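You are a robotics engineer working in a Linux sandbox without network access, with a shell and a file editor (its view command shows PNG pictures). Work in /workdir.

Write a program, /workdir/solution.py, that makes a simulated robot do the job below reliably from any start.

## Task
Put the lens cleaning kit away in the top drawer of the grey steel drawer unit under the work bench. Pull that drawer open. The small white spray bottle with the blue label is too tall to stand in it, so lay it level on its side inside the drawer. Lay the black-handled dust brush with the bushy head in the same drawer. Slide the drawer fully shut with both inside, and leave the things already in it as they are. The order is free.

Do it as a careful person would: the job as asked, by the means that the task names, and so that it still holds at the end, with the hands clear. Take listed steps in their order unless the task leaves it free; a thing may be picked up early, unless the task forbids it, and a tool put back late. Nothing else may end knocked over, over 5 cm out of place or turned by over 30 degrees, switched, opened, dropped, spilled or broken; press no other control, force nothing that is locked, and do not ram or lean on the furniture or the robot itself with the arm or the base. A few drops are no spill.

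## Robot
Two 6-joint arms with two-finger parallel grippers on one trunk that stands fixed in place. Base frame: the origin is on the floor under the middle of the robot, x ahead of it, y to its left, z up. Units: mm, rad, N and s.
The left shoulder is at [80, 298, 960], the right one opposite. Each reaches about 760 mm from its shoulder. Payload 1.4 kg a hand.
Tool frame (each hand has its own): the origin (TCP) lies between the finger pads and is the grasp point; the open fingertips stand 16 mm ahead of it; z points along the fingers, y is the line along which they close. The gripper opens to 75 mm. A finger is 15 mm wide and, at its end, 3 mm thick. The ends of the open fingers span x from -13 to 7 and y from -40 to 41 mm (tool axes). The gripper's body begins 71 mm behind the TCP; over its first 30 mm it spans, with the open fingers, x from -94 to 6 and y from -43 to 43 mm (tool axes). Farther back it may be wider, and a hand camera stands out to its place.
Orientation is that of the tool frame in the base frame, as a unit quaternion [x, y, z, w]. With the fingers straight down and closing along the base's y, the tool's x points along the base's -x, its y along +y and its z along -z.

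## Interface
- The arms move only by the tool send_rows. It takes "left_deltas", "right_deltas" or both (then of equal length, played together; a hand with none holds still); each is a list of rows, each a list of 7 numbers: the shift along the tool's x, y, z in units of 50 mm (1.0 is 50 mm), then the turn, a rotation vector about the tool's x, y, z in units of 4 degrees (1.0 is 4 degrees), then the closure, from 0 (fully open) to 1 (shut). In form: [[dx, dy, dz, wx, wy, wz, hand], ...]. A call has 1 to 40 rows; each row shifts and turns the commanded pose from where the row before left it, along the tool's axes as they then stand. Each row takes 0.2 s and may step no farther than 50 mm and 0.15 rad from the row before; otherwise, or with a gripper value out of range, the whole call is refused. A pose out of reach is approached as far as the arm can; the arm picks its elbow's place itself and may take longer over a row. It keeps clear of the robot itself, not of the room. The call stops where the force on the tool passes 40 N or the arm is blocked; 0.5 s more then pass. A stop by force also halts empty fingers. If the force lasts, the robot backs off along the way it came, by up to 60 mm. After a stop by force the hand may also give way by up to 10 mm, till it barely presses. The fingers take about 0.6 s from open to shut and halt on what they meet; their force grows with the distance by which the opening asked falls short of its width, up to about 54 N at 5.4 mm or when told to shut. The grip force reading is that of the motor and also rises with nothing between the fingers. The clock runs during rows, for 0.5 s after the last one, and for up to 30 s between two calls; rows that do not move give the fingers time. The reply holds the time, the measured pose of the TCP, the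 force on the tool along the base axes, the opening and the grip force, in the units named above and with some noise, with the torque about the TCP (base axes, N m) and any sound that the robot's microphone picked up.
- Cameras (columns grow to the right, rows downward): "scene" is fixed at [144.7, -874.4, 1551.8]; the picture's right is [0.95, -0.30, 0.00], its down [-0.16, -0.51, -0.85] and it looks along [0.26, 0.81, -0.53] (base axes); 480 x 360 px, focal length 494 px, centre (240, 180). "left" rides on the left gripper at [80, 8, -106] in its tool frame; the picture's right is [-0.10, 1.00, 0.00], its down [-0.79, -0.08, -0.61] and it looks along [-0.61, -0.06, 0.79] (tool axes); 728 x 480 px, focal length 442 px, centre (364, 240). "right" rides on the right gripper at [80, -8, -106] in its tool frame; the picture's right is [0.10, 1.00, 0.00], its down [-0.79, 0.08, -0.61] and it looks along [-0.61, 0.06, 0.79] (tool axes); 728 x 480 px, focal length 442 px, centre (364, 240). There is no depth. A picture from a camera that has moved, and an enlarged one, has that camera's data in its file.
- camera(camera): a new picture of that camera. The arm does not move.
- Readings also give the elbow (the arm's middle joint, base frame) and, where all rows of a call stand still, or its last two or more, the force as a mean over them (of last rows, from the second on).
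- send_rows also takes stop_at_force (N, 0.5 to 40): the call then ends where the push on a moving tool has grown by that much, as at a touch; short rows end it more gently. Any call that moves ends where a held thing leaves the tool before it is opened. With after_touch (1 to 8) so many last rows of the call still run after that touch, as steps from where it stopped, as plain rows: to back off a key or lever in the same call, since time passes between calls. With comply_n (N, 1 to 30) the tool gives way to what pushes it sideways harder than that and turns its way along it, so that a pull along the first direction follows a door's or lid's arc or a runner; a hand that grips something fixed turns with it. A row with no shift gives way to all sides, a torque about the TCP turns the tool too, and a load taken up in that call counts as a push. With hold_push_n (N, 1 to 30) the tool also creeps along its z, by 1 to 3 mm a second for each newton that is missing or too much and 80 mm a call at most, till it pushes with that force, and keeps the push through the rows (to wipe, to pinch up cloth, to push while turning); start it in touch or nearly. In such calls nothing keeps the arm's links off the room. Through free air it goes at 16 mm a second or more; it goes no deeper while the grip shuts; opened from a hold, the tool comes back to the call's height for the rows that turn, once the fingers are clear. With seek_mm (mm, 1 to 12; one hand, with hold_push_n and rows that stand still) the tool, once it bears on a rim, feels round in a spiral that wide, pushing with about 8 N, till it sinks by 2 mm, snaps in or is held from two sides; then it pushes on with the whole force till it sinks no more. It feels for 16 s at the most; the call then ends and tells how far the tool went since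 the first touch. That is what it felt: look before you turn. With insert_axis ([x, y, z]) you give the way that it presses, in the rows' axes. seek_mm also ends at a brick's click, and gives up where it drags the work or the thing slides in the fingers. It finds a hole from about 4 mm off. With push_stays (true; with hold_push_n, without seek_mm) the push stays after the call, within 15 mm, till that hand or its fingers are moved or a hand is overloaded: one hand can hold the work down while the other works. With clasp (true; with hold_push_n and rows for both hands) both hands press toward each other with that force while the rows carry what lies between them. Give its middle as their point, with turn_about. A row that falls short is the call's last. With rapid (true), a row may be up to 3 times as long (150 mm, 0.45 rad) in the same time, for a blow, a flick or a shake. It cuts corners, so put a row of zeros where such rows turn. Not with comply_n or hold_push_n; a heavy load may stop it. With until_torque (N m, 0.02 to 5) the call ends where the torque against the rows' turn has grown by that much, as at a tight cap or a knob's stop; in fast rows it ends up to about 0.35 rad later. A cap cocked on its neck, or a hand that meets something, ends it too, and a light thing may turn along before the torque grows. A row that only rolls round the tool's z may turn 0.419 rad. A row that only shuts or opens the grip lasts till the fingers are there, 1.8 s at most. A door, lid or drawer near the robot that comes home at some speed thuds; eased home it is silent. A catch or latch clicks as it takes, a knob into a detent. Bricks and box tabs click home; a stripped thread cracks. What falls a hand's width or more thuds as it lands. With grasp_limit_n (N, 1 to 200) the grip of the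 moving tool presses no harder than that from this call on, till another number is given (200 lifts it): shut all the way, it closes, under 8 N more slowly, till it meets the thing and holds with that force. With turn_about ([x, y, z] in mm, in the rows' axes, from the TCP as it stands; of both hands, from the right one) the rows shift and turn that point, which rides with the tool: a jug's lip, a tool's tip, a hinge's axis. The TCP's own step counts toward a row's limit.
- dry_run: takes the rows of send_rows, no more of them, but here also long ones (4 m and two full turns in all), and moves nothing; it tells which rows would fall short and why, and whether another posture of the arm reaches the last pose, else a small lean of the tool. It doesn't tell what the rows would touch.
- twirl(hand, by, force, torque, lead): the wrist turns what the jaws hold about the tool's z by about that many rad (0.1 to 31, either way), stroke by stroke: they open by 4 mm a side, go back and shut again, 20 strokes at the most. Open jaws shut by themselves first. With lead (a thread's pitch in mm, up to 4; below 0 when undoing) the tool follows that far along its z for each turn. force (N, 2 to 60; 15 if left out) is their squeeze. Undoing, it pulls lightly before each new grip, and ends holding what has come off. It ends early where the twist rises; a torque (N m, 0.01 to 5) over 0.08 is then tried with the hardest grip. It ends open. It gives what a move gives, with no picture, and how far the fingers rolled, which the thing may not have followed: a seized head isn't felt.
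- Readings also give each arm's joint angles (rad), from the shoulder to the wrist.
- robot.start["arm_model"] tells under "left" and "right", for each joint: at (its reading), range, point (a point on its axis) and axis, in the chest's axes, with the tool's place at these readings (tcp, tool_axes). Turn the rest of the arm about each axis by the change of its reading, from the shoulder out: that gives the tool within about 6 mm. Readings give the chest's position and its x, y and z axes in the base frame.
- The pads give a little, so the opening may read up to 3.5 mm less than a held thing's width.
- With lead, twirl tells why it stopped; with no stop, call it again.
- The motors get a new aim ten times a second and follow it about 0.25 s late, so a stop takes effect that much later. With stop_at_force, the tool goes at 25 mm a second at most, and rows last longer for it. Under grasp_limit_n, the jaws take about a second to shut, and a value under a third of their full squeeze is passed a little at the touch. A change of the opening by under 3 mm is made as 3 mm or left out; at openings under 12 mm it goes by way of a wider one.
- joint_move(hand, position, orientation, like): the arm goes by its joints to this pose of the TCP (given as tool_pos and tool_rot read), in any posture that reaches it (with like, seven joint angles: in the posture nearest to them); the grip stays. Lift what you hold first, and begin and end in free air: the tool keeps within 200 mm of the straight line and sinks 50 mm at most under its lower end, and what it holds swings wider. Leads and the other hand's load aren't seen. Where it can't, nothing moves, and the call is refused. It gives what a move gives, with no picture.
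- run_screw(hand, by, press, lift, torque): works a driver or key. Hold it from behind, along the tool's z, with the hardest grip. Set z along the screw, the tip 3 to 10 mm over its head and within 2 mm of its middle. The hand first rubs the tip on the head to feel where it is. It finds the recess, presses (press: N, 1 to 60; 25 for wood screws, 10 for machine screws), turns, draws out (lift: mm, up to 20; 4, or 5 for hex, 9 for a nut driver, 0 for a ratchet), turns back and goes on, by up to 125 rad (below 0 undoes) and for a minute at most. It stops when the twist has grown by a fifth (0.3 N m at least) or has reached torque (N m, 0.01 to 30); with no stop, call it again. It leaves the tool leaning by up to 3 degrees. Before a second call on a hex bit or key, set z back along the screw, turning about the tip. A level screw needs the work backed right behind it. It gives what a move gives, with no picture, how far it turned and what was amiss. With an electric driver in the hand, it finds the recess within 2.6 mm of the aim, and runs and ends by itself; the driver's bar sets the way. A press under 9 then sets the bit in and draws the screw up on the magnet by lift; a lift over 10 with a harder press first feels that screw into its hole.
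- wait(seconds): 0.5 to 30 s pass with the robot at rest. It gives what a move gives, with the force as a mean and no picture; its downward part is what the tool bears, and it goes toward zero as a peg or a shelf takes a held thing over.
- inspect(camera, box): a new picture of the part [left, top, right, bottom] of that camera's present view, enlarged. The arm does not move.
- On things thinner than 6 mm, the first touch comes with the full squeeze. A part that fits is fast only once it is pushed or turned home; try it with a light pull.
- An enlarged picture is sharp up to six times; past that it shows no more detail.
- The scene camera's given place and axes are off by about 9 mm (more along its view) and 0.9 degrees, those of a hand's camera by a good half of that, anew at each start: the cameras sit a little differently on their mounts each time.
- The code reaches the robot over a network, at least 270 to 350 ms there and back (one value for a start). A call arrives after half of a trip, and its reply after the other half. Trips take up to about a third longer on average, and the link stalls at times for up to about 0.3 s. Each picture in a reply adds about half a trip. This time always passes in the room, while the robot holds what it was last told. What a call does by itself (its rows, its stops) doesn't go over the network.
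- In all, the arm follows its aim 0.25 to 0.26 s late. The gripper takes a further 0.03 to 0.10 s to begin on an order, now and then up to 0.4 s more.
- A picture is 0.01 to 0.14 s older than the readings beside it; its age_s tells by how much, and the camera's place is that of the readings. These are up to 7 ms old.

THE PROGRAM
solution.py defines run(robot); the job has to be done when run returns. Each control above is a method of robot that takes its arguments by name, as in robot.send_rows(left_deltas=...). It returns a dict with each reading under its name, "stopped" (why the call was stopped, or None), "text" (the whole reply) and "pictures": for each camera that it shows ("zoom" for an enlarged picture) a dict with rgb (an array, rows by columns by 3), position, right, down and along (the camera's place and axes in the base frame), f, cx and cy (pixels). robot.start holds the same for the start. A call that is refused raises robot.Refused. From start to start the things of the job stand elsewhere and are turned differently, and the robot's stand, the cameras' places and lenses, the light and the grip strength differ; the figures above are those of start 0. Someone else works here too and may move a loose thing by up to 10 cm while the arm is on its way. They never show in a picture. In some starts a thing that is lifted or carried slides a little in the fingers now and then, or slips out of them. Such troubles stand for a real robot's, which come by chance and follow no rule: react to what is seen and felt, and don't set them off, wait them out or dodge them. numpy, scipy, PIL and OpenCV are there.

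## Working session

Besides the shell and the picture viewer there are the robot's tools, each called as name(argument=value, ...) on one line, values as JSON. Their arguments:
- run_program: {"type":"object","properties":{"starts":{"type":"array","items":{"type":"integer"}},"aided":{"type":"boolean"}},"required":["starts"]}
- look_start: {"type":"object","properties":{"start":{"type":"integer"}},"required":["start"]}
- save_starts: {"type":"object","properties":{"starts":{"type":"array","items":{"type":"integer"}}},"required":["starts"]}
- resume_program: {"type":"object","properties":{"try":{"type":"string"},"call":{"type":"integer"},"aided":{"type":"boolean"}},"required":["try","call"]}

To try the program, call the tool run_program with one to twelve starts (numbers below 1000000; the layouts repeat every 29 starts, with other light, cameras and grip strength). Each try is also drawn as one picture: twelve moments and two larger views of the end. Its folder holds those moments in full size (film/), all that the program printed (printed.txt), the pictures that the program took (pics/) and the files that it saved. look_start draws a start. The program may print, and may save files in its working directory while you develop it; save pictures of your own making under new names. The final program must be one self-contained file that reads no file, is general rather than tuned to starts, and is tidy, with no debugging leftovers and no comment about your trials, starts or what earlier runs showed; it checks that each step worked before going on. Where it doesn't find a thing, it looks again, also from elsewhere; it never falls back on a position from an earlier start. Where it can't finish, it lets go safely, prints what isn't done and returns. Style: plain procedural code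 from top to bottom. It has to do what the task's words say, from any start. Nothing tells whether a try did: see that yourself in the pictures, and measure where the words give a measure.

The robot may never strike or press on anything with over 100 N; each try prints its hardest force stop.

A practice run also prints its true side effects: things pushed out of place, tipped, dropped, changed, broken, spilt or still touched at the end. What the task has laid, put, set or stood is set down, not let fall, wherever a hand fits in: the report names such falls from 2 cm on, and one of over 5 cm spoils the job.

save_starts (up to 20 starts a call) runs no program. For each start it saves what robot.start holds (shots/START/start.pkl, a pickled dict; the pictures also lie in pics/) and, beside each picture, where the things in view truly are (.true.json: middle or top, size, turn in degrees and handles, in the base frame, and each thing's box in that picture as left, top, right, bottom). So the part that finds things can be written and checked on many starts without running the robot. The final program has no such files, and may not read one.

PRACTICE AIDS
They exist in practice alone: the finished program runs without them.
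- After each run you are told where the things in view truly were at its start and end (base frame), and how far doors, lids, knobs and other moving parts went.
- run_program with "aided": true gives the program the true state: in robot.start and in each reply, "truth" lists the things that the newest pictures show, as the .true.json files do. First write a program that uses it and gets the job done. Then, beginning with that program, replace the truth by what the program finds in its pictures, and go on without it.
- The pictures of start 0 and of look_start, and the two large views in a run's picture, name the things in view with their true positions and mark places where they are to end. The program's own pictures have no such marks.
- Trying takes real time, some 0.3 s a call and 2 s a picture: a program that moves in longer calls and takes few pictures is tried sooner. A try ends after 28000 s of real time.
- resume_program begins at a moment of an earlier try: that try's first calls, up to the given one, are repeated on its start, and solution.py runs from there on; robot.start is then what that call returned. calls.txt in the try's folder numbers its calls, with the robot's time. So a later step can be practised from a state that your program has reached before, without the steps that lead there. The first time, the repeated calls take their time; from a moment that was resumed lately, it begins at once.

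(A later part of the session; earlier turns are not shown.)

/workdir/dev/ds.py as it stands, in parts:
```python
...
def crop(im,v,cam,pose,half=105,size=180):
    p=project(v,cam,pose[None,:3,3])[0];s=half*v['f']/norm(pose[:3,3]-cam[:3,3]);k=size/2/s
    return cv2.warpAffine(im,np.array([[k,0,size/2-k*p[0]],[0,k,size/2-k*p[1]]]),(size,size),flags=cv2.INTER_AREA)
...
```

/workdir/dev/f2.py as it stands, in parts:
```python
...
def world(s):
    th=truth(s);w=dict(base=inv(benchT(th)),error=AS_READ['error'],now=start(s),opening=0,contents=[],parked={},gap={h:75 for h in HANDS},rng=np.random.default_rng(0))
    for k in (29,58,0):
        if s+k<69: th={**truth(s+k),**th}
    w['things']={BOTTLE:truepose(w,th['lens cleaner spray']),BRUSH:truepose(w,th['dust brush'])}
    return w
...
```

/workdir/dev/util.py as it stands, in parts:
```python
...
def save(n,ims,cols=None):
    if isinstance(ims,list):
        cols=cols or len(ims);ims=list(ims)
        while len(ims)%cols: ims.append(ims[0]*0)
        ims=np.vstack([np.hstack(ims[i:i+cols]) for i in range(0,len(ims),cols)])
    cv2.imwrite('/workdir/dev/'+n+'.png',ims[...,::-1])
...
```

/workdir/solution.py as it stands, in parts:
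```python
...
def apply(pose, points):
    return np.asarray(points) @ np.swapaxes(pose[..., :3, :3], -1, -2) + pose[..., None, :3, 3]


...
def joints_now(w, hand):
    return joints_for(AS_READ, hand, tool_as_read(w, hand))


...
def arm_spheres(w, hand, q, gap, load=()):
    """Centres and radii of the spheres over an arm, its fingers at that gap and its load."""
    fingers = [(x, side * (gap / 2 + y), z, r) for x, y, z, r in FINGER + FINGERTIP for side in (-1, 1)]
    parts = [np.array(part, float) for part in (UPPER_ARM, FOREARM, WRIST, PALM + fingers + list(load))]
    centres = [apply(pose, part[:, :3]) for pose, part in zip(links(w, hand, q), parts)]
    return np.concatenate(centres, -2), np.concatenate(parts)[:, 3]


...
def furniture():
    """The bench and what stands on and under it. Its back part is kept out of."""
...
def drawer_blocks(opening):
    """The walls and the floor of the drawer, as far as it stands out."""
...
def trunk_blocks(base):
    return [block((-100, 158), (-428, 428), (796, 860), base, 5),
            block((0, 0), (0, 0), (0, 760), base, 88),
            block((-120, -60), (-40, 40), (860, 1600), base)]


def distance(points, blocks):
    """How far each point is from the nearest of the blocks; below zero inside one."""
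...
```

```bash
cd /workdir && cat src/f_steps.py src/g_run.py
```

```text
# ---------------------------------------------------------------- the drawer

def drawer_holds():
    """Ways to hold the shut drawer, each with the fingers' gap, the width of what they grip, rows of
    tool poses and how awkward these are. The hand can roll along a row without letting go."""
    tilts = np.arange(30, 91, 10) * DEG
    roll, y, yaw, tilt = (values.reshape(-1, len(tilts)) for values in
                          grid((-np.pi / 2, np.pi / 2), (-30, 0, 30), np.arange(-40, 41, 10) * DEG, tilts))
    on_handle = frame(-2, y, HANDLE_HEIGHT, 0, np.pi / 2 - tilt) @ frame(yaw=yaw, roll=roll) @ frame(pitch=np.pi / 2)
    by_handle = 40, 10, on_handle, 10 * abs(yaw) + 0.1 * abs(y) + 15 * abs(tilt - 55 * DEG).clip(0.2) - 3
    y, heading, tilt = (values[:, None] for values in
                        grid(np.arange(-120, 121, 40), (-np.pi / 2, np.pi / 2), np.arange(-30, 31, 15) * DEG))
    on_front = aimed((FRONT + DRAWER_INSIDE) / 2, y, DRAWER_RIM - 8, heading, tilt)
    return by_handle, (60, DRAWER_INSIDE - FRONT, on_front, 0.04 * abs(y) + 8 * abs(tilt))


def drawer_ways(w, hand, hold, openings):
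    """For each of the openings in turn, the roomiest way up to it with that hold, and its room.

    A stretched arm has little give, so a bent elbow counts as more room.
    """
    gap, _, grips, awkward = hold
    things = [one for name in SPHERES for one in thing_blocks(w, name) if one[2] > DRAWER_RIM]
    tables, ways = [], []
    for opening in openings:
        poses, blocks = frame(-opening) @ grips, furniture() + drawer_blocks(opening) + things
        front = box_points((-opening, FRONT - opening), (-HALF_WIDTH, HALF_WIDTH), (DRAWER_FLOOR, DRAWER_RIM))
        most = min(25, distance(front, trunk_blocks(w["base"])).min() - 10)
        bent = 12 + 30 * (joints_for(w, hand, poses)[..., 2] - JOINT_LOW[2])
        held = np.minimum(room_at(w, hand, poses, blocks, gap, tips=20), np.minimum(bent, most)) - awkward
        off = np.minimum(room_at(w, hand, poses @ frame(z=-BACK_OFF), blocks, gap), most) - awkward
        tables.append(np.minimum(held, maximum_filter1d(tables[-1], 3) if tables else off))
        ending = np.minimum(tables[-1], off)
        row, column = np.unravel_index(ending.argmax(), ending.shape)
        chosen = [column]
        for table in tables[-2::-1]:
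            near = np.clip(chosen[0] + np.array([0, -1, 1]), 0, grips.shape[1] - 1)
            chosen.insert(0, near[np.minimum(table[row, near], ending.max()).argmax()])
        ways.append((ending.max(), frame(-openings[:len(chosen)]) @ grips[row, chosen]))
    return ways


def plan_stroke(w, goal):
    """The hand, hold and way that bring the drawer nearest to that opening."""
    openings = np.linspace(w["opening"], goal, int(abs(goal - w["opening"]) / 20) + 2)
    plans = [(len(way) + min(room, 14) + (len(way) == len(openings)) * 3 + room / 10, hand, hold, way)
             for hold in drawer_holds() for hand in HANDS
             for room, way in drawer_ways(w, hand, hold, openings)[1:] if room > 6]
    if not plans:
        raise Trouble("no hand can move the drawer any farther")
    return max(plans, key=lambda plan: plan[0])[1:]


def note_opening(w, opening):
    """The drawer now stands out that far, and what lies in it has gone along."""
    for name, pose in w["things"].items():
        if pose[2, 3] < DRAWER_RIM:
            w["things"][name] = frame(w["opening"] - opening) @ pose
    w["opening"] = opening


def measure_opening(w, felt):
    far_out = w["opening"] >= 100
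    opening = opening_by_front(w, felt) if far_out else opening_by_label(w)
    if opening is None:
        opening = opening_by_label(w) if far_out else opening_by_front(w, felt)
    if opening is not None:
        note_opening(w, opening)


def ease_home(w, hand, home, press):
    """Push the held drawer the last bit, till it halts with the tool at about that pose.

    A halt well short of it may be the runners' friction or a catch, so it is tested by pressing on a little.
    """
    stretched = joints_for(w, hand, home)[2] < 0.85
    for _ in range(3):
        creep(w, hand, (1 if stretched else 2, 0, 0), 80, press, press + 5)
        if w["now"]["stopped"] or tool_pose(w, hand)[0, 3] > home[0, 3] - 8:
            return


def stroke(w, goal, press):
    """Take hold of the drawer, move it toward that opening, and let go. At its stop, press on by `press` mm."""
    hand, (gap, width, _, _), way = plan_stroke(w, goal)
    log(w, "stroke", hand, width, way[0][:3, 3], way[-1][:3, 3])
    park(w, OTHER[hand])
    w["gap"][hand] = gap
    travel(w, hand, way[0] @ frame(z=-BACK_OFF))
    try:
        slide(w, hand, way[0] @ frame(z=-BACK_OFF), within=5)
        slide(w, hand, way[0], 10, within=4)
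        if abs(set_gap(w, hand, 0, grasp_limit_n=200) - width) > 7:
            raise Trouble("the fingers missed the drawer")
        start = tool_pose(w, hand)
        log(w, "gripped", hand, start[:3, 3] - way[0][:3, 3])
        way = frame(*(start[:3, 3] - way[0][:3, 3])) @ way
        path = np.concatenate([line(a, b, 12, 0.07) for a, b in zip(way, way[1:])])
        left = w["opening"] - (path[:, 0, 3] - start[0, 3])
        stopped = (left > 25).any() and play(w, hand, path[left > 25])
        log(w, "moved", hand, tool_pose(w, hand)[:3, 3] - path[-1][:3, 3])
        if not stopped and left[-1] < 25:
            ease_home(w, hand, way[-1], press)
        elif not stopped:
            here = tool_pose(w, hand)
            play(w, hand, line(here, frame(path[-1, 0, 3] - here[0, 3]) @ here, 8))
        pushed = tool_pose(w, hand)[0, 3] - start[0, 3]
        note_opening(w, max(w["opening"] - pushed + np.clip(pushed, -SLACK, SLACK), 0))
        if abs(w["now"][hand + "_grip_width"] - width) > 7:
            raise Trouble("the fingers lost the drawer")
    finally:
        ease(w, hand)
        log(w, "eased", hand, w["opening"])
        set_gap(w, hand, gap)
        draw_back(w, hand, tool_pose(w, hand) @ frame(z=-BACK_OFF))


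def move_drawer(w, goal, within):
    """Move the drawer to within so many mm of that opening, stroke by stroke, looking at it after each."""
    press = 6
    for _ in range(9):
        try:
            stroke(w, goal, press)
            felt = True
        except Trouble as trouble:
            print(f"Moving the drawer: {trouble}.")
            felt = False
        press += 10 * (w["opening"] < 100)
        measure_opening(w, felt)
        if abs(w["opening"] - goal) < within:
            return


# ---------------------------------------------------------------- putting a thing away

def load_of(name, grip):
    """The spheres over a thing in the tool's frame, when the tool has that pose on it."""
    spheres = np.array(SPHERES[name], float)
    return list(np.c_[apply(inv(grip), spheres[:, :3]), spheres[:, 3]])


def tips_height(tools, gap):
    """How high the lowest corner of the fingers is."""
    return apply(tools, np.c_[np.stack(grid((-11, 7), (-gap / 2 - 3, gap / 2 + 3)), 1), [16] * 4])[..., 2].min(-1)


def surface_under(pose):
    return BENCH_TOP if pose[2, 3] > BENCH_TOP else DRAWER_FLOOR


def floor_room(w, name, poses):
    """How far a thing in these poses is from the drawer's walls and from what was in the drawer before."""
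    spheres = np.array(SPHERES[name])
    cells = (apply(poses, spheres[:, :3])[..., :2] - (DRAWER_INSIDE - w["opening"], -DRAWER_SIDE)) / CELL
    return (sample(w["floor"], cells[..., ::-1]) - spheres[:, 3]).min(-1)


def best_berth(w, hand, name, grip):
    """The roomiest pose for the thing in the drawer, when it is held with that grip."""
    x, y, yaw, roll = grid(np.arange(DRAWER_INSIDE + 45 - w["opening"], -40, 20), np.arange(-170, 171, 20),
                           np.arange(0, 360, 22.5) * DEG, (0, -0.2, 0.2))
    berths = frame(x, y, DRAWER_FLOOR + LYING_HEIGHT[name], yaw, 0, roll)
    blocks, gap, load = room_blocks(w, name), DIAMETER[name] + 16, load_of(name, grip)
    walls = [one for one in blocks if one[2] + one[5] + one[8] > DRAWER_FLOOR]
    score = np.minimum(floor_room(w, name, berths) - 5, 35)
    for lift, among in ((0, walls), (ABOVE_BERTH, blocks), (ABOVE_BERTH / 2, blocks), (15, walls)):
        good = score > max(score.max() - 40, -10)
        room = room_at(w, hand, frame(z=lift) @ berths[good] @ grip, among, gap, load)
        score[good], score[~good] = np.minimum(score[good], room), -99
    score -= 25 * abs(roll) + 4 * abs(np.sin(yaw)) + 3 * abs(np.sin(2 * yaw))
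    return score.max(), berths[score.argmax()]


def best_take(w, hand, name, grip):
    """The roomiest tool pose that takes the thing with that grip.

    A thing that lies far off is taken with the hand leaning over it, and turned from its line; the fingers turn it in.
    """
    pose, blocks, gap = w["things"][name], room_blocks(w, name), OPEN_GAP[name]
    if stands(pose):
        tools, awkward = pose @ frame(roll=np.arange(-180, 180, 5) * DEG) @ grip, 0
        room = np.minimum(*(room_at(w, hand, tools @ frame(z=-back), blocks) for back in (0, ABOVE_THING / 2)))
    else:
        roll, yaw = grid(np.arange(-49, 50, 7) * DEG, np.arange(-44, 45, 11) * DEG * (name == BRUSH))
        tools = pose @ frame(yaw=yaw, roll=roll) @ grip
        tools[:, 2, 3] += surface_under(pose) - tips_height(tools, DIAMETER[name])
        awkward = 12 * abs(roll) + 60 * np.maximum(abs(roll) - 22 * DEG, 0) + 25 * abs(yaw)
        room = room_at(w, hand, frame(z=14) @ tools, blocks, gap, load_of(name, grip), 25)
    score = np.minimum.reduce([room, room_at(w, hand, before_taking(pose, tools), blocks),
                               room_at(w, hand, frame(z=LIFT) @ tools, blocks, gap)])
    score = np.where(score > 0, np.minimum(score, 30), -np.inf)
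    score -= awkward + norm(joints_for(w, hand, tools) - joints_now(w, hand), axis=1)
    return score.max(), tools[score.argmax()]


def before_taking(pose, tools):
    """Where the tool waits before it takes a thing in that pose."""
    return tools @ frame(z=-ABOVE_THING) if stands(pose) else frame(z=35) @ tools @ frame(z=35 - ABOVE_THING)


def plan_transfer(w, name):
    """The hand and the grip with which the thing is best both taken and laid down, or else just reached."""
    standing = stands(w["things"][name])
    tilts = np.array((0, 6, 12, 20, 25, 32, 40, 48) if standing else (0, 12, 24, 36, 45)) * DEG
    places = (0, 14, 50) if standing else (0, 15, -45) if name == BOTTLE else (0, 15, 36, -45, -74)
    plans = []
    for along, heading, tilt in zip(*grid(places, (0, np.pi), np.union1d(tilts, -tilts))):
        grip = aimed(along, 0, 0, heading, tilt) @ frame(z=0 if name == BOTTLE and along < FIRM_REACH else -6)
        if standing and abs(tilt) < 15 * DEG and along < FIRM_REACH:
            continue
        awkward = 20 * abs(tilt) + abs(along) / 4 if standing else 10 * abs(tilt) + abs(along) / 2
        awkward += 30 * (abs(along) > FIRM_REACH)
        plans += [(best_take(w, hand, name, grip)[0], awkward, hand, grip) for hand in HANDS]
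    best = (-200, None, None)
    for room, awkward, hand, grip in sorted(plans, key=lambda plan: plan[1] - plan[0]):
        if room - awkward > best[0] + 1:
            if abs(grip[0, 3]) < FIRM_REACH:
                room = min(room, best_berth(w, hand, name, grip)[0] + 8)
            best = max(best, (room - awkward, hand, grip), key=lambda plan: plan[0])
    return best


def close_in(w, name):
    """Bring an open hand just before the thing, and see from there that it still is in its place.

    Tells the hand, its pose for taking the thing, and the grip.
    """
    doubted, used = False, []
    for _ in range(7):
        pose = w["things"][name]
        hand, grip = plan_transfer(w, name)[1:]
        if hand is None:
            raise Trouble(f"no hand can reach the {name}")
        park(w, OTHER[hand])
        examine(w, [hand], name, pose, used)
        if not alike(pose, w["things"].get(name), 20):
            doubted = False
            locate(w, pose[:3, 3])
            continue
        pose = w["things"][name]
        room, tool = best_take(w, hand, name, grip)
        log(w, "plan", hand, name, room, "along", grip[0, 3], "tilt", np.arcsin(grip[0, 2]) / DEG, "lean", np.arcsin(tool[2, 1]) / DEG, "off", np.arcsin(tool[:3, 1] @ pose[:3, 0]) / DEG)
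        if room == -np.inf:
            continue
        travel(w, hand, before_taking(pose, tool))
        slide(w, hand, before_taking(pose, tool))
        seen = still_there(w, look(w, hand), name, pose)
        log(w, "closed in", hand, None if seen is None else (seen - pose)[:3, 3] @ tool[:3, :3])
        if seen is not None:
            halfway = frame(*(seen - pose)[:2, 3] / 2)
            w["things"][name] = halfway @ pose
            return hand, halfway @ tool, grip
        if doubted:
            return hand, tool, grip
        doubted = True
    raise Trouble(f"the {name} doesn't stay in its place")


def check_hold(w, hand, name, grip):
    """Make sure that the fingers are as far apart as the thing is thick near that grip."""
    widths = 2 * np.interp(grip[0, 3] + np.arange(-22, 23), *np.array(OUTLINES[name])[:, :2].T)
    if not max(widths.min() - 6, 3) < w["now"][hand + "_grip_width"] < widths.max() + 4:
        raise Trouble(f"the {name} isn't between the fingers")


def touch_down(w, hand, tool):
    """Lower the tool from above to about that pose, till it or its load rests. Tells how far above the pose that is.

    An early halt may be the joints' friction, so it is tested by pressing on a little.
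    """
    slide(w, hand, frame(z=35) @ tool)
    slide(w, hand, frame(z=9) @ tool, 9)
    for plausible in (4, 9, np.inf):
        creep(w, hand, (0, 0, -3), tool_pose(w, hand)[2, 3] - tool[2, 3] + 14, 8 if plausible == 4 else 5)
        height = tool_pose(w, hand)[2, 3] - tool[2, 3]
        if height < plausible:
            return height


def grasp(w, hand, name, tool, grip, squeeze):
    """From just before the thing, go on to that pose and shut the fingers on it."""
    pose, gap = w["things"][name], OPEN_GAP[name]
    w["gap"][hand] = gap
    w["disturbed"].add(name)
    if stands(pose):
        slide(w, hand, tool, 11, within=4)
    else:
        height = touch_down(w, hand, frame(z=surface_under(pose) - tips_height(tool, gap)) @ tool)
        log(w, "touched", hand, height)
        if height > 10:
            raise Trouble(f"the fingers didn't get down beside the {name}")
        here, gaps = tool_pose(w, hand), np.linspace(gap, DIAMETER[name] + 4, 7)[1:]
        play(w, hand, [frame(z=tips_height(here, gap) - tips_height(here, one)) @ here for one in gaps], gaps,
             grasp_limit_n=squeeze)
    set_gap(w, hand, 0, grasp_limit_n=squeeze)
    log(w, "gripped", hand, tool_pose(w, hand)[:3, 3] - tool[:3, 3])
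    check_hold(w, hand, name, grip)
    ease(w, hand)


def way_nearer(w, hand, name):
    """A shift that brings a thing on the bench toward the shoulder, and keeps it off the bench's edges."""
    points = points_along(name, w["things"][name])[:, :2]
    way = 100 * unit(shoulder(w, hand)[:2, 3] - points.mean(0))
    return np.maximum(way, np.minimum((BENCH_EDGE + 35, BENCH_END + 35) - points.min(0), 0))


def take(w, name):
    """Take the thing and lift it. Tells with which hand and grip.

    What is too far off for a firm grip is first drawn nearer over the bench.
    """
    for draws_left in (2, 1, 0):
        hand, tool, grip = close_in(w, name)
        pose, way = w["things"][name], way_nearer(w, hand, name)
        firm = abs(tool[2, 1]) < np.sin(FIRM_LEAN) and abs(grip[0, 3]) < FIRM_REACH
        if firm or not draws_left or norm(way) < 25 or surface_under(pose) != BENCH_TOP:
            break
        grasp(w, hand, name, tool, grip, SQUEEZE if stands(pose) else LIGHT_SQUEEZE)
        nearer = frame(*way) @ tool_pose(w, hand)
        slide(w, hand, frame(z=LIFT if stands(pose) else 2) @ nearer, 10, within=15)
        log(w, "drawn", hand, way)
        if stands(pose):
            touch_down(w, hand, nearer)
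        else:
            creep(w, hand, (0, 0, -3), 15, 6)
        w["things"][name] = frame(*way) @ pose
        release(w, hand, name, ABOVE_THING)
    grasp(w, hand, name, tool, grip, SQUEEZE)
    grip = frame((inv(pose) @ tool_pose(w, hand))[0, 3] - (inv(pose) @ tool)[0, 3]) @ grip
    w["held"][hand] = name, grip, tool_pose(w, hand)
    draw_back(w, hand, frame(z=LIFT) @ tool_pose(w, hand))
    check_hold(w, hand, name, grip)
    return hand, grip


def lay_down(w, hand, name, grip):
    """Carry the thing into the drawer, lower it till it lies on the floor, let go, and look at it."""
    room, berth = best_berth(w, hand, name, grip)
    log(w, "berth", hand, room, berth[:3, 3], np.arctan2(berth[1, 0], berth[0, 0]) / DEG)
    if room < -5:
        raise Trouble(f"there is no room for the {name} in the drawer")
    tool = berth @ grip
    tool[2, 3] += max(DRAWER_FLOOR - tips_height(tool, DIAMETER[name]), 0)
    travel(w, hand, frame(z=ABOVE_BERTH) @ tool, name, load_of(name, grip))
    check_hold(w, hand, name, grip)
    slide(w, hand, frame(z=ABOVE_BERTH) @ tool)
    height = touch_down(w, hand, tool)
    log(w, "touched", hand, height)
    check_hold(w, hand, name, grip)
    if height > 22:
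        raise Trouble(f"the {name} didn't get down to the drawer's floor")
    w["things"][name] = berth
    release(w, hand, name, ABOVE_BERTH)
    examine(w, HANDS, name, berth, [])


def release(w, hand, name, lift):
    """Open the fingers a little, rise straight up, and open them wide."""
    ease(w, hand)
    set_gap(w, hand, DIAMETER[name] + 16)
    w["held"].pop(hand, None)
    draw_back(w, hand, frame(z=lift) @ tool_pose(w, hand))
    set_gap(w, hand, 75)


def set_back(w, hand):
    """Lower what a hand holds, however it hangs in the fingers, till it rests where it was taken."""
    name, grip, taken_at = w["held"][hand]
    if norm((tool_pose(w, hand) - taken_at)[:2, 3]) > 30:
        if tool_pose(w, hand)[2, 3] < DRAWER_RIM:
            draw_back(w, hand, frame(z=DRAWER_RIM + 30 - tool_pose(w, hand)[2, 3]) @ tool_pose(w, hand))
        above = frame(z=np.array((90, 60, LIFT))) @ taken_at
        room = room_at(w, hand, above, room_blocks(w, name))
        travel(w, hand, above[np.minimum(room, 5).argmax()], name, load_of(name, grip))
    for _ in range(2):
        creep(w, hand, (0, 0, -4), tool_pose(w, hand)[2, 3] - taken_at[2, 3] + 10, 7)


def free_hands(w):
    """After trouble: set back what a hand still holds, and draw open hands away from what they are near."""
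    for hand in HANDS:
        if hand in w["held"] and set_gap(w, hand, 0) > 3:
            set_back(w, hand)
        w["held"].pop(hand, None)
        if w["gap"][hand] < 75 or room_at(w, hand, tool_pose(w, hand)[None], room_blocks(w))[0] < 10:
            ease(w, hand)
            set_gap(w, hand, 75)
            ways = [tool_pose(w, hand) @ frame(z=-60), frame(z=60) @ tool_pose(w, hand), tool_pose(w, hand)]
            room = room_at(w, hand, np.array(ways), furniture() + drawer_blocks(w["opening"]))
            draw_back(w, hand, ways[np.minimum(room, 15).argmax()])


def lies_in_drawer(w, name):
    pose = w["things"].get(name)
    return pose is not None and pose[2, 3] < DRAWER_RIM and not stands(pose)


def put_away(w, name):
    """Carry the thing into the drawer; after trouble, find it anew and try again."""
    near = None
    for tries_left in range(7, -1, -1):
        try:
            free_hands(w)
            locate(w, near)
            level = name == BRUSH or floor_room(w, name, w["things"][name]) > -12
            if lies_in_drawer(w, name) and level:
                return
            if tries_left:
                hand, grip = take(w, name)
                lay_down(w, hand, name, grip)
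        except Trouble as trouble:
            print(f"Putting the {name} away: {trouble}.")
            log(w, "TROUBLE", "left", trouble)
            w["things"].pop(name, None)
        near = min((tool_pose(w, hand)[:3, 3] for hand in HANDS), key=lambda point: norm(point - (0, 0, 700)))
    if not lies_in_drawer(w, name):
        raise Trouble(f"the {name} doesn't get into the drawer")
    print(f"The {name} lies close against something in the drawer, and may not be level.")


def stand_clear(w):
    """Let go of everything, and take both arms out of the way."""
    try:
        free_hands(w)
        for hand in HANDS:
            park(w, hand)
    except Trouble as trouble:
        print(f"The arms stay where they are: {trouble}.")


def run(robot):
    w = new_world(robot)
    try:
        find_stand(w)
        log(w, "found", "left")
        calibrate(w)
        move_drawer(w, WIDE_OPEN, 50)
        if w["opening"] < 220:
            raise Trouble("the drawer doesn't open")
        map_floor(w)
        put_away(w, BOTTLE)
        put_away(w, BRUSH)
        move_drawer(w, 0, SHUT)
        if w["opening"] >= SHUT:
            raise Trouble("the drawer doesn't shut")
    except (Trouble, Lost) as trouble:
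        undone = [f"laying the {name} in the drawer" for name in SPHERES if not lies_in_drawer(w, name)]
        print(f"Giving up: {trouble}. Not done: {', '.join(undone + ['shutting the drawer on both things'])}.")
    if w["views"]:
        stand_clear(w)
```

```bash
cd /workdir && cat > dev/stub.py <<'E'
def run(robot):
    s = robot.start
    for h in ("left", "right"):
        print(h, s[h+"_joint angles"], s[h+"_tool_pos"], s[h+"_tool_rot"], s[h+"_wrist_force"], s[h+"_elbow"])
    print(s["stopped"])
    robot.camera(camera="scene")
    robot.camera(camera="right")
    robot.camera(camera="left")
E
cp dev/stub.py solution.py
```

```text
(no output)
```

resume_program(try="034_start2056", call=311)

```text
start 2056: the program ran to its end; ended at 659 s after 3 calls; force stops 0; side effects: brush is still touched; picture: runs/035_start2056/film.png
truly, at the start (base frame, mm): top drawer middle [729.0, -12.0, 560.0], slid to 0.0 (shut 0.0, open 380.0); lens cleaner spray middle [731.0, 143.0, 801.0], turned 64.0 degrees; dust brush middle [594.0, -64.0, 756.0], turned 126.0 degrees; lens cleaner pump head middle [731.0, 143.0, 875.0], slid to -0.0 (shut 0.0, open 5.0)
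truly, at the end (base frame, mm): top drawer middle [410.0, -1.0, 560.0], slid to 318.7 (shut 0.0, open 380.0); lens cleaner spray middle [378.0, 54.0, 563.0], turned -24.0 degrees; drawers drawer4 top [433.0, -2.0, 544.0], turned -92.0 degrees; dust brush middle [361.0, -66.0, 638.0], turned 179.0 degrees; lens cleaner pump head middle [347.0, -14.0, 563.0], slid to -0.0 (shut 0.0, open 5.0); small spare cap middle [308.0, -148.0, 548.0], turned -92.0 degrees; medium spare cap middle [408.0, -151.0, 548.0], turned -52.0 degrees; large spare cap middle [508.0, -155.0, 548.0], turned -12.0 degrees; second drawer middle [728.0, -12.0, 453.0], slid to 0.0 (shut 0.0, open 380.0)
truly, parts that move: top drawer slides from 0 (shut) to 380 (open) mm: 0 at the start, 0 to 318.7 on the way, 318.7 at the end; lens cleaner pump head slides from 0 (shut) to 5 (open) mm: -0 at the start, -0 to -0 on the way, -0 at the end; second drawer slides from 0 (shut) to 380 (open) mm: 0 at the start, 0 to 0 on the way, 0 at the end; third drawer slides from 0 (shut) to 380 (open) mm: 0 at the start, 0 to 0 on the way, 0 at the end; red card case lid turns from 0 (shut) to 125 (open) degrees: -0 at the start, -0 to -0 on the way, -0 at the end; cupboard wing latch turns from 0 (shut) to 90 (open) degrees: 90 at the start, 90 to 90 on the way, 90 at the end; camera power dial turns from 0 (shut) to 45 (open) degrees: 0 at the start, 0 to 0 on the way, 0 at the end; right cupboard door turns from 0 (shut) to 128 (open) degrees: 118 at the start, 118 to 118 on the way, 118 at the end
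left [-1.993, 0.117, 0.0, 1.292, 0.613, 1.576, -0.01] [-138.0, 737.5, 1176.6] [0.709, -0.463, -0.449, -0.285] [0.8, -0.1, 0.3] [39.1, 347.1, 1222.1]
right [0.595, 1.084, 0.0, 1.639, 0.389, 1.555, 0.63] [358.3, -63.2, 643.4] [0.017, 1.0, 0.015, 0.008] [2.5, 2.0, -4.3] [270.1, -158.0, 1084.1]
None
```

resume_program(try="034_start2056", call=307)

```text
start 2056: the program ran to its end; ended at 653 s after 3 calls; force stops 0; side effects: brush is still touched; picture: runs/036_start2056/film.png
truly, at the start (base frame, mm): top drawer middle [729.0, -12.0, 560.0], slid to 0.0 (shut 0.0, open 380.0); lens cleaner spray middle [731.0, 143.0, 801.0], turned 64.0 degrees; dust brush middle [594.0, -64.0, 756.0], turned 126.0 degrees; lens cleaner pump head middle [731.0, 143.0, 875.0], slid to -0.0 (shut 0.0, open 5.0)
truly, at the end (base frame, mm): top drawer middle [410.0, -1.0, 560.0], slid to 318.7 (shut 0.0, open 380.0); lens cleaner spray middle [378.0, 54.0, 563.0], turned -24.0 degrees; drawers drawer4 top [433.0, -2.0, 544.0], turned -92.0 degrees; dust brush middle [362.0, -66.0, 589.0], turned 179.0 degrees; lens cleaner pump head middle [347.0, -14.0, 563.0], slid to -0.0 (shut 0.0, open 5.0); medium spare cap middle [408.0, -151.0, 548.0], turned -52.0 degrees; small spare cap middle [308.0, -148.0, 548.0], turned -92.0 degrees; large spare cap middle [508.0, -155.0, 548.0], turned -12.0 degrees; second drawer middle [728.0, -12.0, 453.0], slid to 0.0 (shut 0.0, open 380.0)
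truly, parts that move: top drawer slides from 0 (shut) to 380 (open) mm: 0 at the start, 0 to 318.7 on the way, 318.7 at the end; lens cleaner pump head slides from 0 (shut) to 5 (open) mm: -0 at the start, -0 to -0 on the way, -0 at the end; second drawer slides from 0 (shut) to 380 (open) mm: 0 at the start, 0 to 0 on the way, 0 at the end; third drawer slides from 0 (shut) to 380 (open) mm: 0 at the start, 0 to 0 on the way, 0 at the end; red card case lid turns from 0 (shut) to 125 (open) degrees: -0 at the start, -0 to -0 on the way, -0 at the end; cupboard wing latch turns from 0 (shut) to 90 (open) degrees: 90 at the start, 90 to 90 on the way, 90 at the end; camera power dial turns from 0 (shut) to 45 (open) degrees: 0 at the start, 0 to 0 on the way, 0 at the end; right cupboard door turns from 0 (shut) to 128 (open) degrees: 118 at the start, 118 to 118 on the way, 118 at the end
left [-1.993, 0.117, 0.0, 1.292, 0.613, 1.576, -0.01] [-138.2, 737.5, 1176.6] [0.71, -0.462, -0.449, -0.285] [1.1, -0.5, -0.2] [39.1, 347.1, 1222.1]
right [0.595, 1.243, 0.0, 1.567, 0.293, 1.553, 0.63] [358.3, -63.6, 591.7] [0.018, 1.0, 0.017, 0.01] [-15.4, -10.0, 16.4] [284.1, -149.0, 1045.1]
None
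```

resume_program(try="034_start2056", call=306)

```text
start 2056: the program ran to its end; ended at 652 s after 3 calls; force stops 0; side effects: brush is still touched; picture: runs/037_start2056/film.png
truly, at the start (base frame, mm): top drawer middle [729.0, -12.0, 560.0], slid to 0.0 (shut 0.0, open 380.0); lens cleaner spray middle [731.0, 143.0, 801.0], turned 64.0 degrees; dust brush middle [594.0, -64.0, 756.0], turned 126.0 degrees; lens cleaner pump head middle [731.0, 143.0, 875.0], slid to -0.0 (shut 0.0, open 5.0)
truly, at the end (base frame, mm): top drawer middle [410.0, -1.0, 560.0], slid to 318.7 (shut 0.0, open 380.0); lens cleaner spray middle [378.0, 54.0, 563.0], turned -24.0 degrees; drawers drawer4 top [433.0, -2.0, 544.0], turned -92.0 degrees; dust brush middle [361.0, -66.0, 589.0], turned 179.0 degrees; lens cleaner pump head middle [347.0, -14.0, 563.0], slid to -0.0 (shut 0.0, open 5.0); small spare cap middle [308.0, -148.0, 548.0], turned -92.0 degrees; medium spare cap middle [408.0, -151.0, 548.0], turned -52.0 degrees; large spare cap middle [508.0, -155.0, 548.0], turned -12.0 degrees; second drawer middle [728.0, -12.0, 453.0], slid to 0.0 (shut 0.0, open 380.0)
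truly, parts that move: top drawer slides from 0 (shut) to 380 (open) mm: 0 at the start, 0 to 318.7 on the way, 318.7 at the end; lens cleaner pump head slides from 0 (shut) to 5 (open) mm: -0 at the start, -0 to -0 on the way, -0 at the end; second drawer slides from 0 (shut) to 380 (open) mm: 0 at the start, 0 to 0 on the way, 0 at the end; third drawer slides from 0 (shut) to 380 (open) mm: 0 at the start, 0 to 0 on the way, 0 at the end; red card case lid turns from 0 (shut) to 125 (open) degrees: -0 at the start, -0 to -0 on the way, -0 at the end; cupboard wing latch turns from 0 (shut) to 90 (open) degrees: 90 at the start, 90 to 90 on the way, 90 at the end; camera power dial turns from 0 (shut) to 45 (open) degrees: 0 at the start, 0 to 0 on the way, 0 at the end; right cupboard door turns from 0 (shut) to 128 (open) degrees: 118 at the start, 118 to 118 on the way, 118 at the end
left [-1.993, 0.117, 0.0, 1.292, 0.613, 1.576, -0.01] [-138.2, 737.4, 1176.6] [0.71, -0.462, -0.449, -0.285] [1.0, -0.4, -0.1] [39.1, 347.1, 1222.1]
right [0.595, 1.239, 0.0, 1.569, 0.298, 1.553, 0.632] [357.9, -63.5, 593.2] [0.018, 1.0, 0.017, 0.009] [-8.5, -5.3, 7.6] [283.1, -149.0, 1046.1]
None
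```

```bash
cd /workdir && cp dev/final_v7.py solution.py; ls runs/036_start2056/ runs/036_start2056/pics runs/036_start2056/film; cat > dev/dr4.py <<'E'
from f2 import *
np.set_printoptions(precision=1,suppress=True,linewidth=200)
w=world(26);w['opening']=318.7
w['now']=dict(w['now'],right_tool_pos=[358.3, -63.6, 591.7],right_tool_rot=[0.018, 1.0, 0.017, 0.01])
q=joints_now(w,'right');print(np.round(q,3).tolist())
c,r=arm_spheres(w,'right',q,13)
cb=apply(inv(w['base']),c)
for i in range(22): print(i,cb[i],r[i], 'trunk',distance(c[i:i+1],trunk_blocks(w['base']))-r[i],'room',distance(c[i:i+1],furniture()+drawer_blocks(318.7))-r[i])
E
cd dev && python3 dr4.py
```

```text
runs/036_start2056/:
calls.txt
film
film.png
pics
printed.txt
solution.py

runs/036_start2056/film:
00_0s.png
01_40s.png
02_74s.png
03_120s.png
04_156s.png
05_195s.png
06_230s.png
07_290s.png
08_362s.png
09_452s.png
10_561s.png
11_653s.png

runs/036_start2056/pics:
350_scene.json
350_scene.png
351_right.json
351_right.png
352_left.json
352_left.png
[0.595, 1.244, 1.567, 0.295, 0.016, 0.631]
0 [ 180.1 -218.8 1002.4] 36.0 trunk [103.1] room [331.8]
1 [ 231.9 -183.7 1023.6] 36.0 trunk [138.5] room [344.1]
2 [ 283.6 -148.7 1044.8] 46.0 trunk [172.5] room [320.]
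3 [ 344.4 -107.6 1006.6] 44.0 trunk [188.2] room [258.6]
4 [356.8 -99.2 963.1] 44.0 trunk [175.] room [214.7]
5 [369.2 -90.8 919.6] 44.0 trunk [170.5] room [171.4]
6 [381.6 -82.4 876.1] 44.0 trunk [175.2] room [129.]
7 [394.3 -73.9 831.7] 44.0 trunk [187.3] room [87.6]
8 [398.8 -70.8 758.7] 33.0 trunk [205.7] room [58.9]
9 [440.2 -42.8 760.5] 36.0 trunk [243.4] room [17.6]
10 [369.6 -94.8 672.9] 21.0 trunk [218.8] room [100.4]
11 [371.6 -38.9 674.9] 21.0 trunk [219.6] room [99.9]
12 [401.6 -96.  673.6] 21.0 trunk [246.6] room [69.3]
13 [403.6 -40.1 675.5] 21.0 trunk [247.5] room [68.6]
14 [433.5 -97.2 674.2] 21.0 trunk [275.3] room [39.2]
15 [435.5 -41.2 676.1] 21.0 trunk [276.3] room [38.3]
16 [400.  -68.9 702.5] 32.0 trunk [222.4] room [56.8]
17 [399.4 -69.8 730.4] 32.0 trunk [213.2] room [57.4]
18 [441.1 -70.2 698.3] 16.0 trunk [278.5] room [31.8]
19 [340.8 -67.2 713.3] 10.0 trunk [185.6] room [109.3]
20 [303.8 -65.8 712.6] 10.0 trunk [153.] room [83.3]
21 [263.9 -64.4 711.8] 22.0 trunk [108.3] room [54.2]
```

View /workdir/runs/036_start2056/film.png

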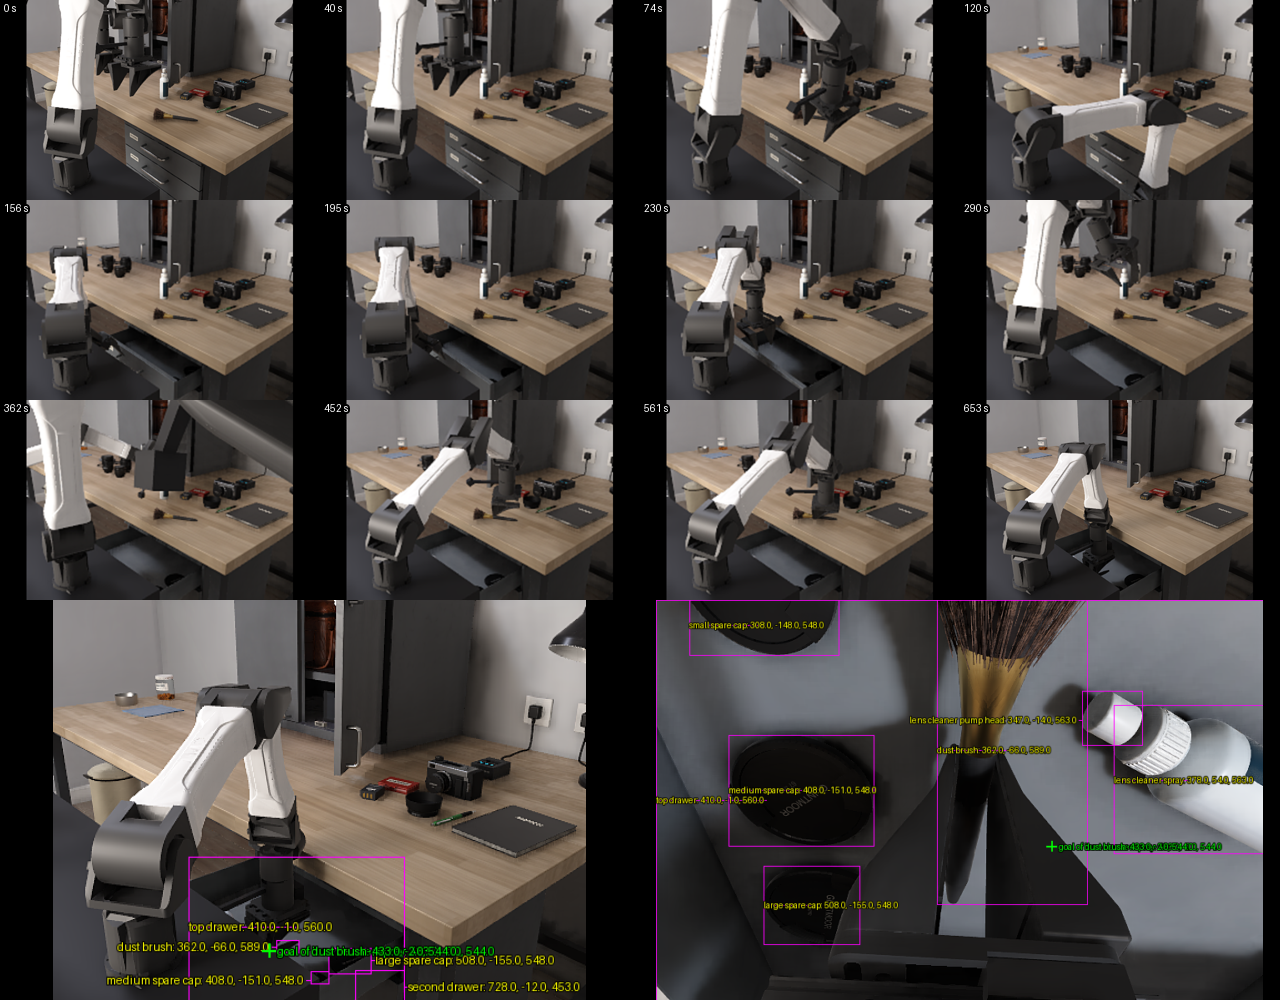

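```bash
cd /workdir && ./build.sh && cat src/z_dev.py && cat dev/util.py && python3 -c "
from PIL import Image
im=Image.open('runs/036_start2056/film/11_653s.png');print(im.size)
w,h=im.size
im.crop((int(w*.25),int(h*.35),int(w*.6),int(h*.9))).resize((900,1060),Image.LANCZOS).point(lambda v:255*(v/255)**0.6).save('dev/a.png')"
```

```text
1717 solution.py


import pickle, re, traceback
np.set_printoptions(precision=1, suppress=True, linewidth=200)
KEPT = []
LOGFILE = None


def note(*words):
    print(*words, file=LOGFILE)


def log(w, tag, hand, *more):
    r = w["now"]
    force = w["base"][:3, :3] @ r[hand + "_wrist_force"]
    extra = [l for l in r.get("text", "").split("\n") if re.search("sound|heard|stopped|short|click|thud|left the", l)]
    note(f"{r['time_s']:.0f}s", tag, hand, *[round(float(m), 1) if isinstance(m, float) else m for m in more],
          "F", force, "w", r[hand + "_grip_width"], *extra)
    LOGFILE.flush()
    if tag == "found":
        for t in w["robot"].start.get("truth", []):
            if t["name"] == "top drawer":
                h = apply(w["base"], [t["handles"][0], t["centre"]])
                note("    stand error", h[0, :2], round(np.degrees(np.arctan2(*(h[1] - h[0])[1::-1])), 1), "error",
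                      *[np.r_[w["error"][n][:6] / DEG, w["error"][n][6:9]] for n in HANDS])


def log_view(w, view, reply):
    view["truth"] = reply.get("truth", [])
    keep = {k: w[k] for k in ("base", "error", "mount", "drawn_mount", "opening")}
    keep["disturbed"] = set(w["disturbed"])
    picture = dict(reply["pictures"][view["name"]])
    picture["rgb"] = cv2.imencode(".png", picture["rgb"])[1]
    KEPT.append(dict(keep, name=view["name"], picture=picture, truth=view["truth"], things=dict(w["things"]), held=dict(w["held"]), caller=[f.name for f in traceback.extract_stack()[-5:-2]],
                     now={k: v for k, v in w["now"].items() if k != "pictures"}))
    note("      view", len(KEPT) - 1, view["name"], *[f'{t["name"][:6]} {apply(w["base"], [t["centre"]])[0]} {t.get("now", t.get("tilt"))}'
         for t in view["truth"] if t["name"] in ("lens cleaner spray", "dust brush", "top drawer") and "centre" in t])


def log_fit(w, name, pose, clear, share):
    note("      fit", name, pose[:3, 3], "stands" if stands(pose) else "lies", round(clear, 2), round(share, 2))


plain_run, plain_world, WORLD, CALLS = run, new_world, [], []


def new_world(robot):
    WORLD.append(plain_world(robot))
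    return WORLD[-1]


class Spy:
    def __init__(self, robot):
        self.robot = robot

    def __getattr__(self, name):
        return getattr(self.robot, name)

    def send_rows(self, **arguments):
        reply = self.robot.send_rows(**arguments)
        CALLS.append((arguments, {k: v for k, v in reply.items() if k != "pictures"}))
        return reply


def run(robot):
    global LOGFILE
    LOGFILE = open("log.txt", "w")
    CALLS.append(({}, {k: v for k, v in robot.start.items() if k != "pictures"}))
    try:
        plain_run(Spy(robot))
    except Exception:
        traceback.print_exc(file=__import__("sys").stdout)
    pickle.dump(KEPT, open("views.pkl", "wb"))
    pickle.dump(CALLS, open("calls.pkl", "wb"))
    pickle.dump({k: v for k, v in WORLD[-1].items() if k not in ("robot", "views", "lens")}, open("world.pkl", "wb"))
    LOGFILE.close()
import json,pickle,numpy as np,cv2,glob,os
from scipy.spatial.transform import Rotation as Ro
np.set_printoptions(precision=1,suppress=True,linewidth=200)
def start(s): return pickle.load(open(f'/workdir/shots/{s}/start.pkl','rb'))
def truth(s):
    th={}
    for c in ('scene','left','right'):
        for t in json.load(open(f'/workdir/shots/{s}/pics/000_{c}.true.json'))['things']: th.setdefault(t['name'],t)
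    return th
def benchT(th):
    d=th['top drawer'];h=np.array(d['handles'][0]);ax=np.array(d['centre'])-h;ax[2]=0;ax/=np.linalg.norm(ax)
    T=np.eye(4);T[:3,0]=ax;T[:3,1]=[-ax[1],ax[0],0];T[:2,3]=(h+ax*d['now'])[:2];return T
def proj(p,X):
    X=np.atleast_2d(np.array(X,float))-p['position']
    z=X@p['along'];return np.stack([p['cx']+p['f']*(X@p['right'])/z,p['cy']+p['f']*(X@p['down'])/z],-1)
def ray(p,uv):
    return np.array(p['along'])+(uv[0]-p['cx'])/p['f']*np.array(p['right'])+(uv[1]-p['cy'])/p['f']*np.array(p['down'])
def onz(p,uv,z):
    r=ray(p,uv);return p['position']+r*(z-p['position'][2])/r[2]
def boxedges(lo,hi):
    c=np.array([[x,y,z] for x in(lo[0],hi[0]) for y in (lo[1],hi[1]) for z in (lo[2],hi[2])],float)
    return [(c[i],c[j]) for i in range(8) for j in range(i) if bin(i^j).count('1')==1]
def draw(im,p,segs,k=1,T=np.eye(4),col=(0,255,0)):
    for a,b in segs:
        X=np.linspace(a,b,30)@T[:3,:3].T+T[:3,3];X=X[(X-p['position'])@p['along']>30]
        if len(X)>1: cv2.polylines(im,[np.clip((proj(p,X)*k-0.5)*16,-1e6,1e6).astype(np.int32)],False,col,1,cv2.LINE_AA,4)
def big(p,k,g=1): return cv2.resize((255*(p['rgb']/255.)**g).astype(np.uint8),None,fx=k,fy=k,interpolation=cv2.INTER_CUBIC)
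def save(n,ims,cols=None):
    if isinstance(ims,list):
        cols=cols or len(ims);ims=list(ims)
        while len(ims)%cols: ims.append(ims[0]*0)
        ims=np.vstack([np.hstack(ims[i:i+cols]) for i in range(0,len(ims),cols)])
    cv2.imwrite('/workdir/dev/'+n+'.png',ims[...,::-1])
def loadpic(f):
    p={k:(np.array(v) if isinstance(v,list) else v) for k,v in json.load(open(f[:-4]+'.json')).items()};p['rgb']=cv2.imread(f)[...,::-1].copy();return p
def rect(p,T,o,a,b,na,nb,g=1):
    o,a,b=map(lambda x:np.array(x,float),(o,a,b))
    X=o+np.arange(na)[None,:,None]*a+np.arange(nb)[:,None,None]*b
    uv=proj(p,X.reshape(-1,3)@T[:3,:3].T+T[:3,3]).reshape(nb,na,2).astype(np.float32)-0.5
    return cv2.remap(big(p,1,g),uv[...,0],uv[...,1],cv2.INTER_CUBIC)
(640, 400)
```

View /workdir/dev/a.png

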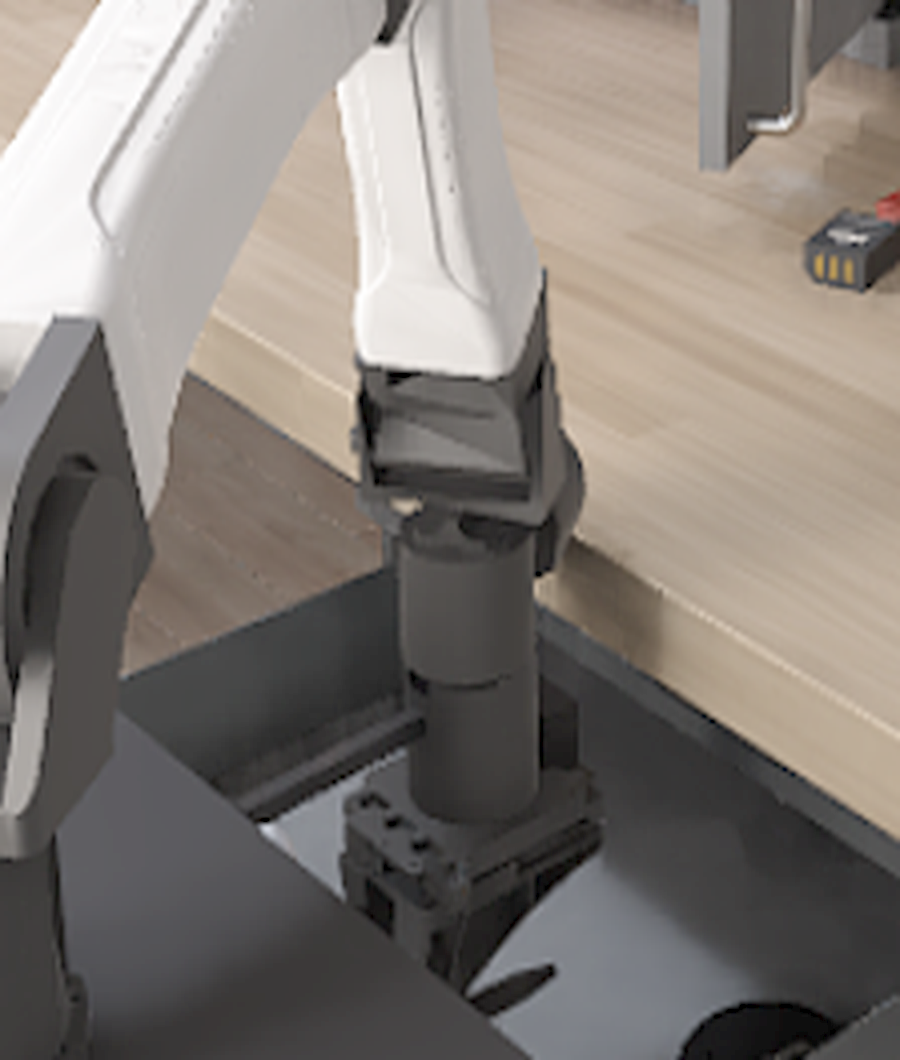

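run_program(starts=[2056])

```text
start 2056: the program ran to its end; ended at 671 s after 306 calls; force stops 0; side effects: none; picture: runs/038_start2056/film.png
truly, at the start (base frame, mm): top drawer middle [729.0, -12.0, 560.0], slid to 0.0 (shut 0.0, open 380.0); lens cleaner spray middle [731.0, 143.0, 801.0], turned 64.0 degrees; dust brush middle [594.0, -64.0, 756.0], turned 126.0 degrees; lens cleaner pump head middle [731.0, 143.0, 875.0], slid to -0.0 (shut 0.0, open 5.0)
truly, at the end (base frame, mm): top drawer middle [729.0, -12.0, 560.0], slid to -0.0 (shut 0.0, open 380.0); lens cleaner spray middle [727.0, 59.0, 563.0], turned -24.0 degrees; dust brush middle [672.0, 55.0, 559.0], turned 89.0 degrees
truly, parts that move: top drawer slides from 0 (shut) to 380 (open) mm: 0 at the start, 0 to 321 on the way, -0 at the end; lens cleaner pump head slides from 0 (shut) to 5 (open) mm: -0 at the start, -0 to -0 on the way, -0 at the end; second drawer slides from 0 (shut) to 380 (open) mm: 0 at the start, 0 to 0 on the way, 0 at the end; third drawer slides from 0 (shut) to 380 (open) mm: 0 at the start, 0 to 0 on the way, 0 at the end; red card case lid turns from 0 (shut) to 125 (open) degrees: -0 at the start, -0 to -0 on the way, -0 at the end; cupboard wing latch turns from 0 (shut) to 90 (open) degrees: 90 at the start, 90 to 90 on the way, 90 at the end; right cupboard door turns from 0 (shut) to 128 (open) degrees: 118 at the start, 118 to 118 on the way, 118 at the end; shutter button slides from 0 (shut) to 2 (open) mm: -0 at the start, -0 to -0 on the way, -0 at the end
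```

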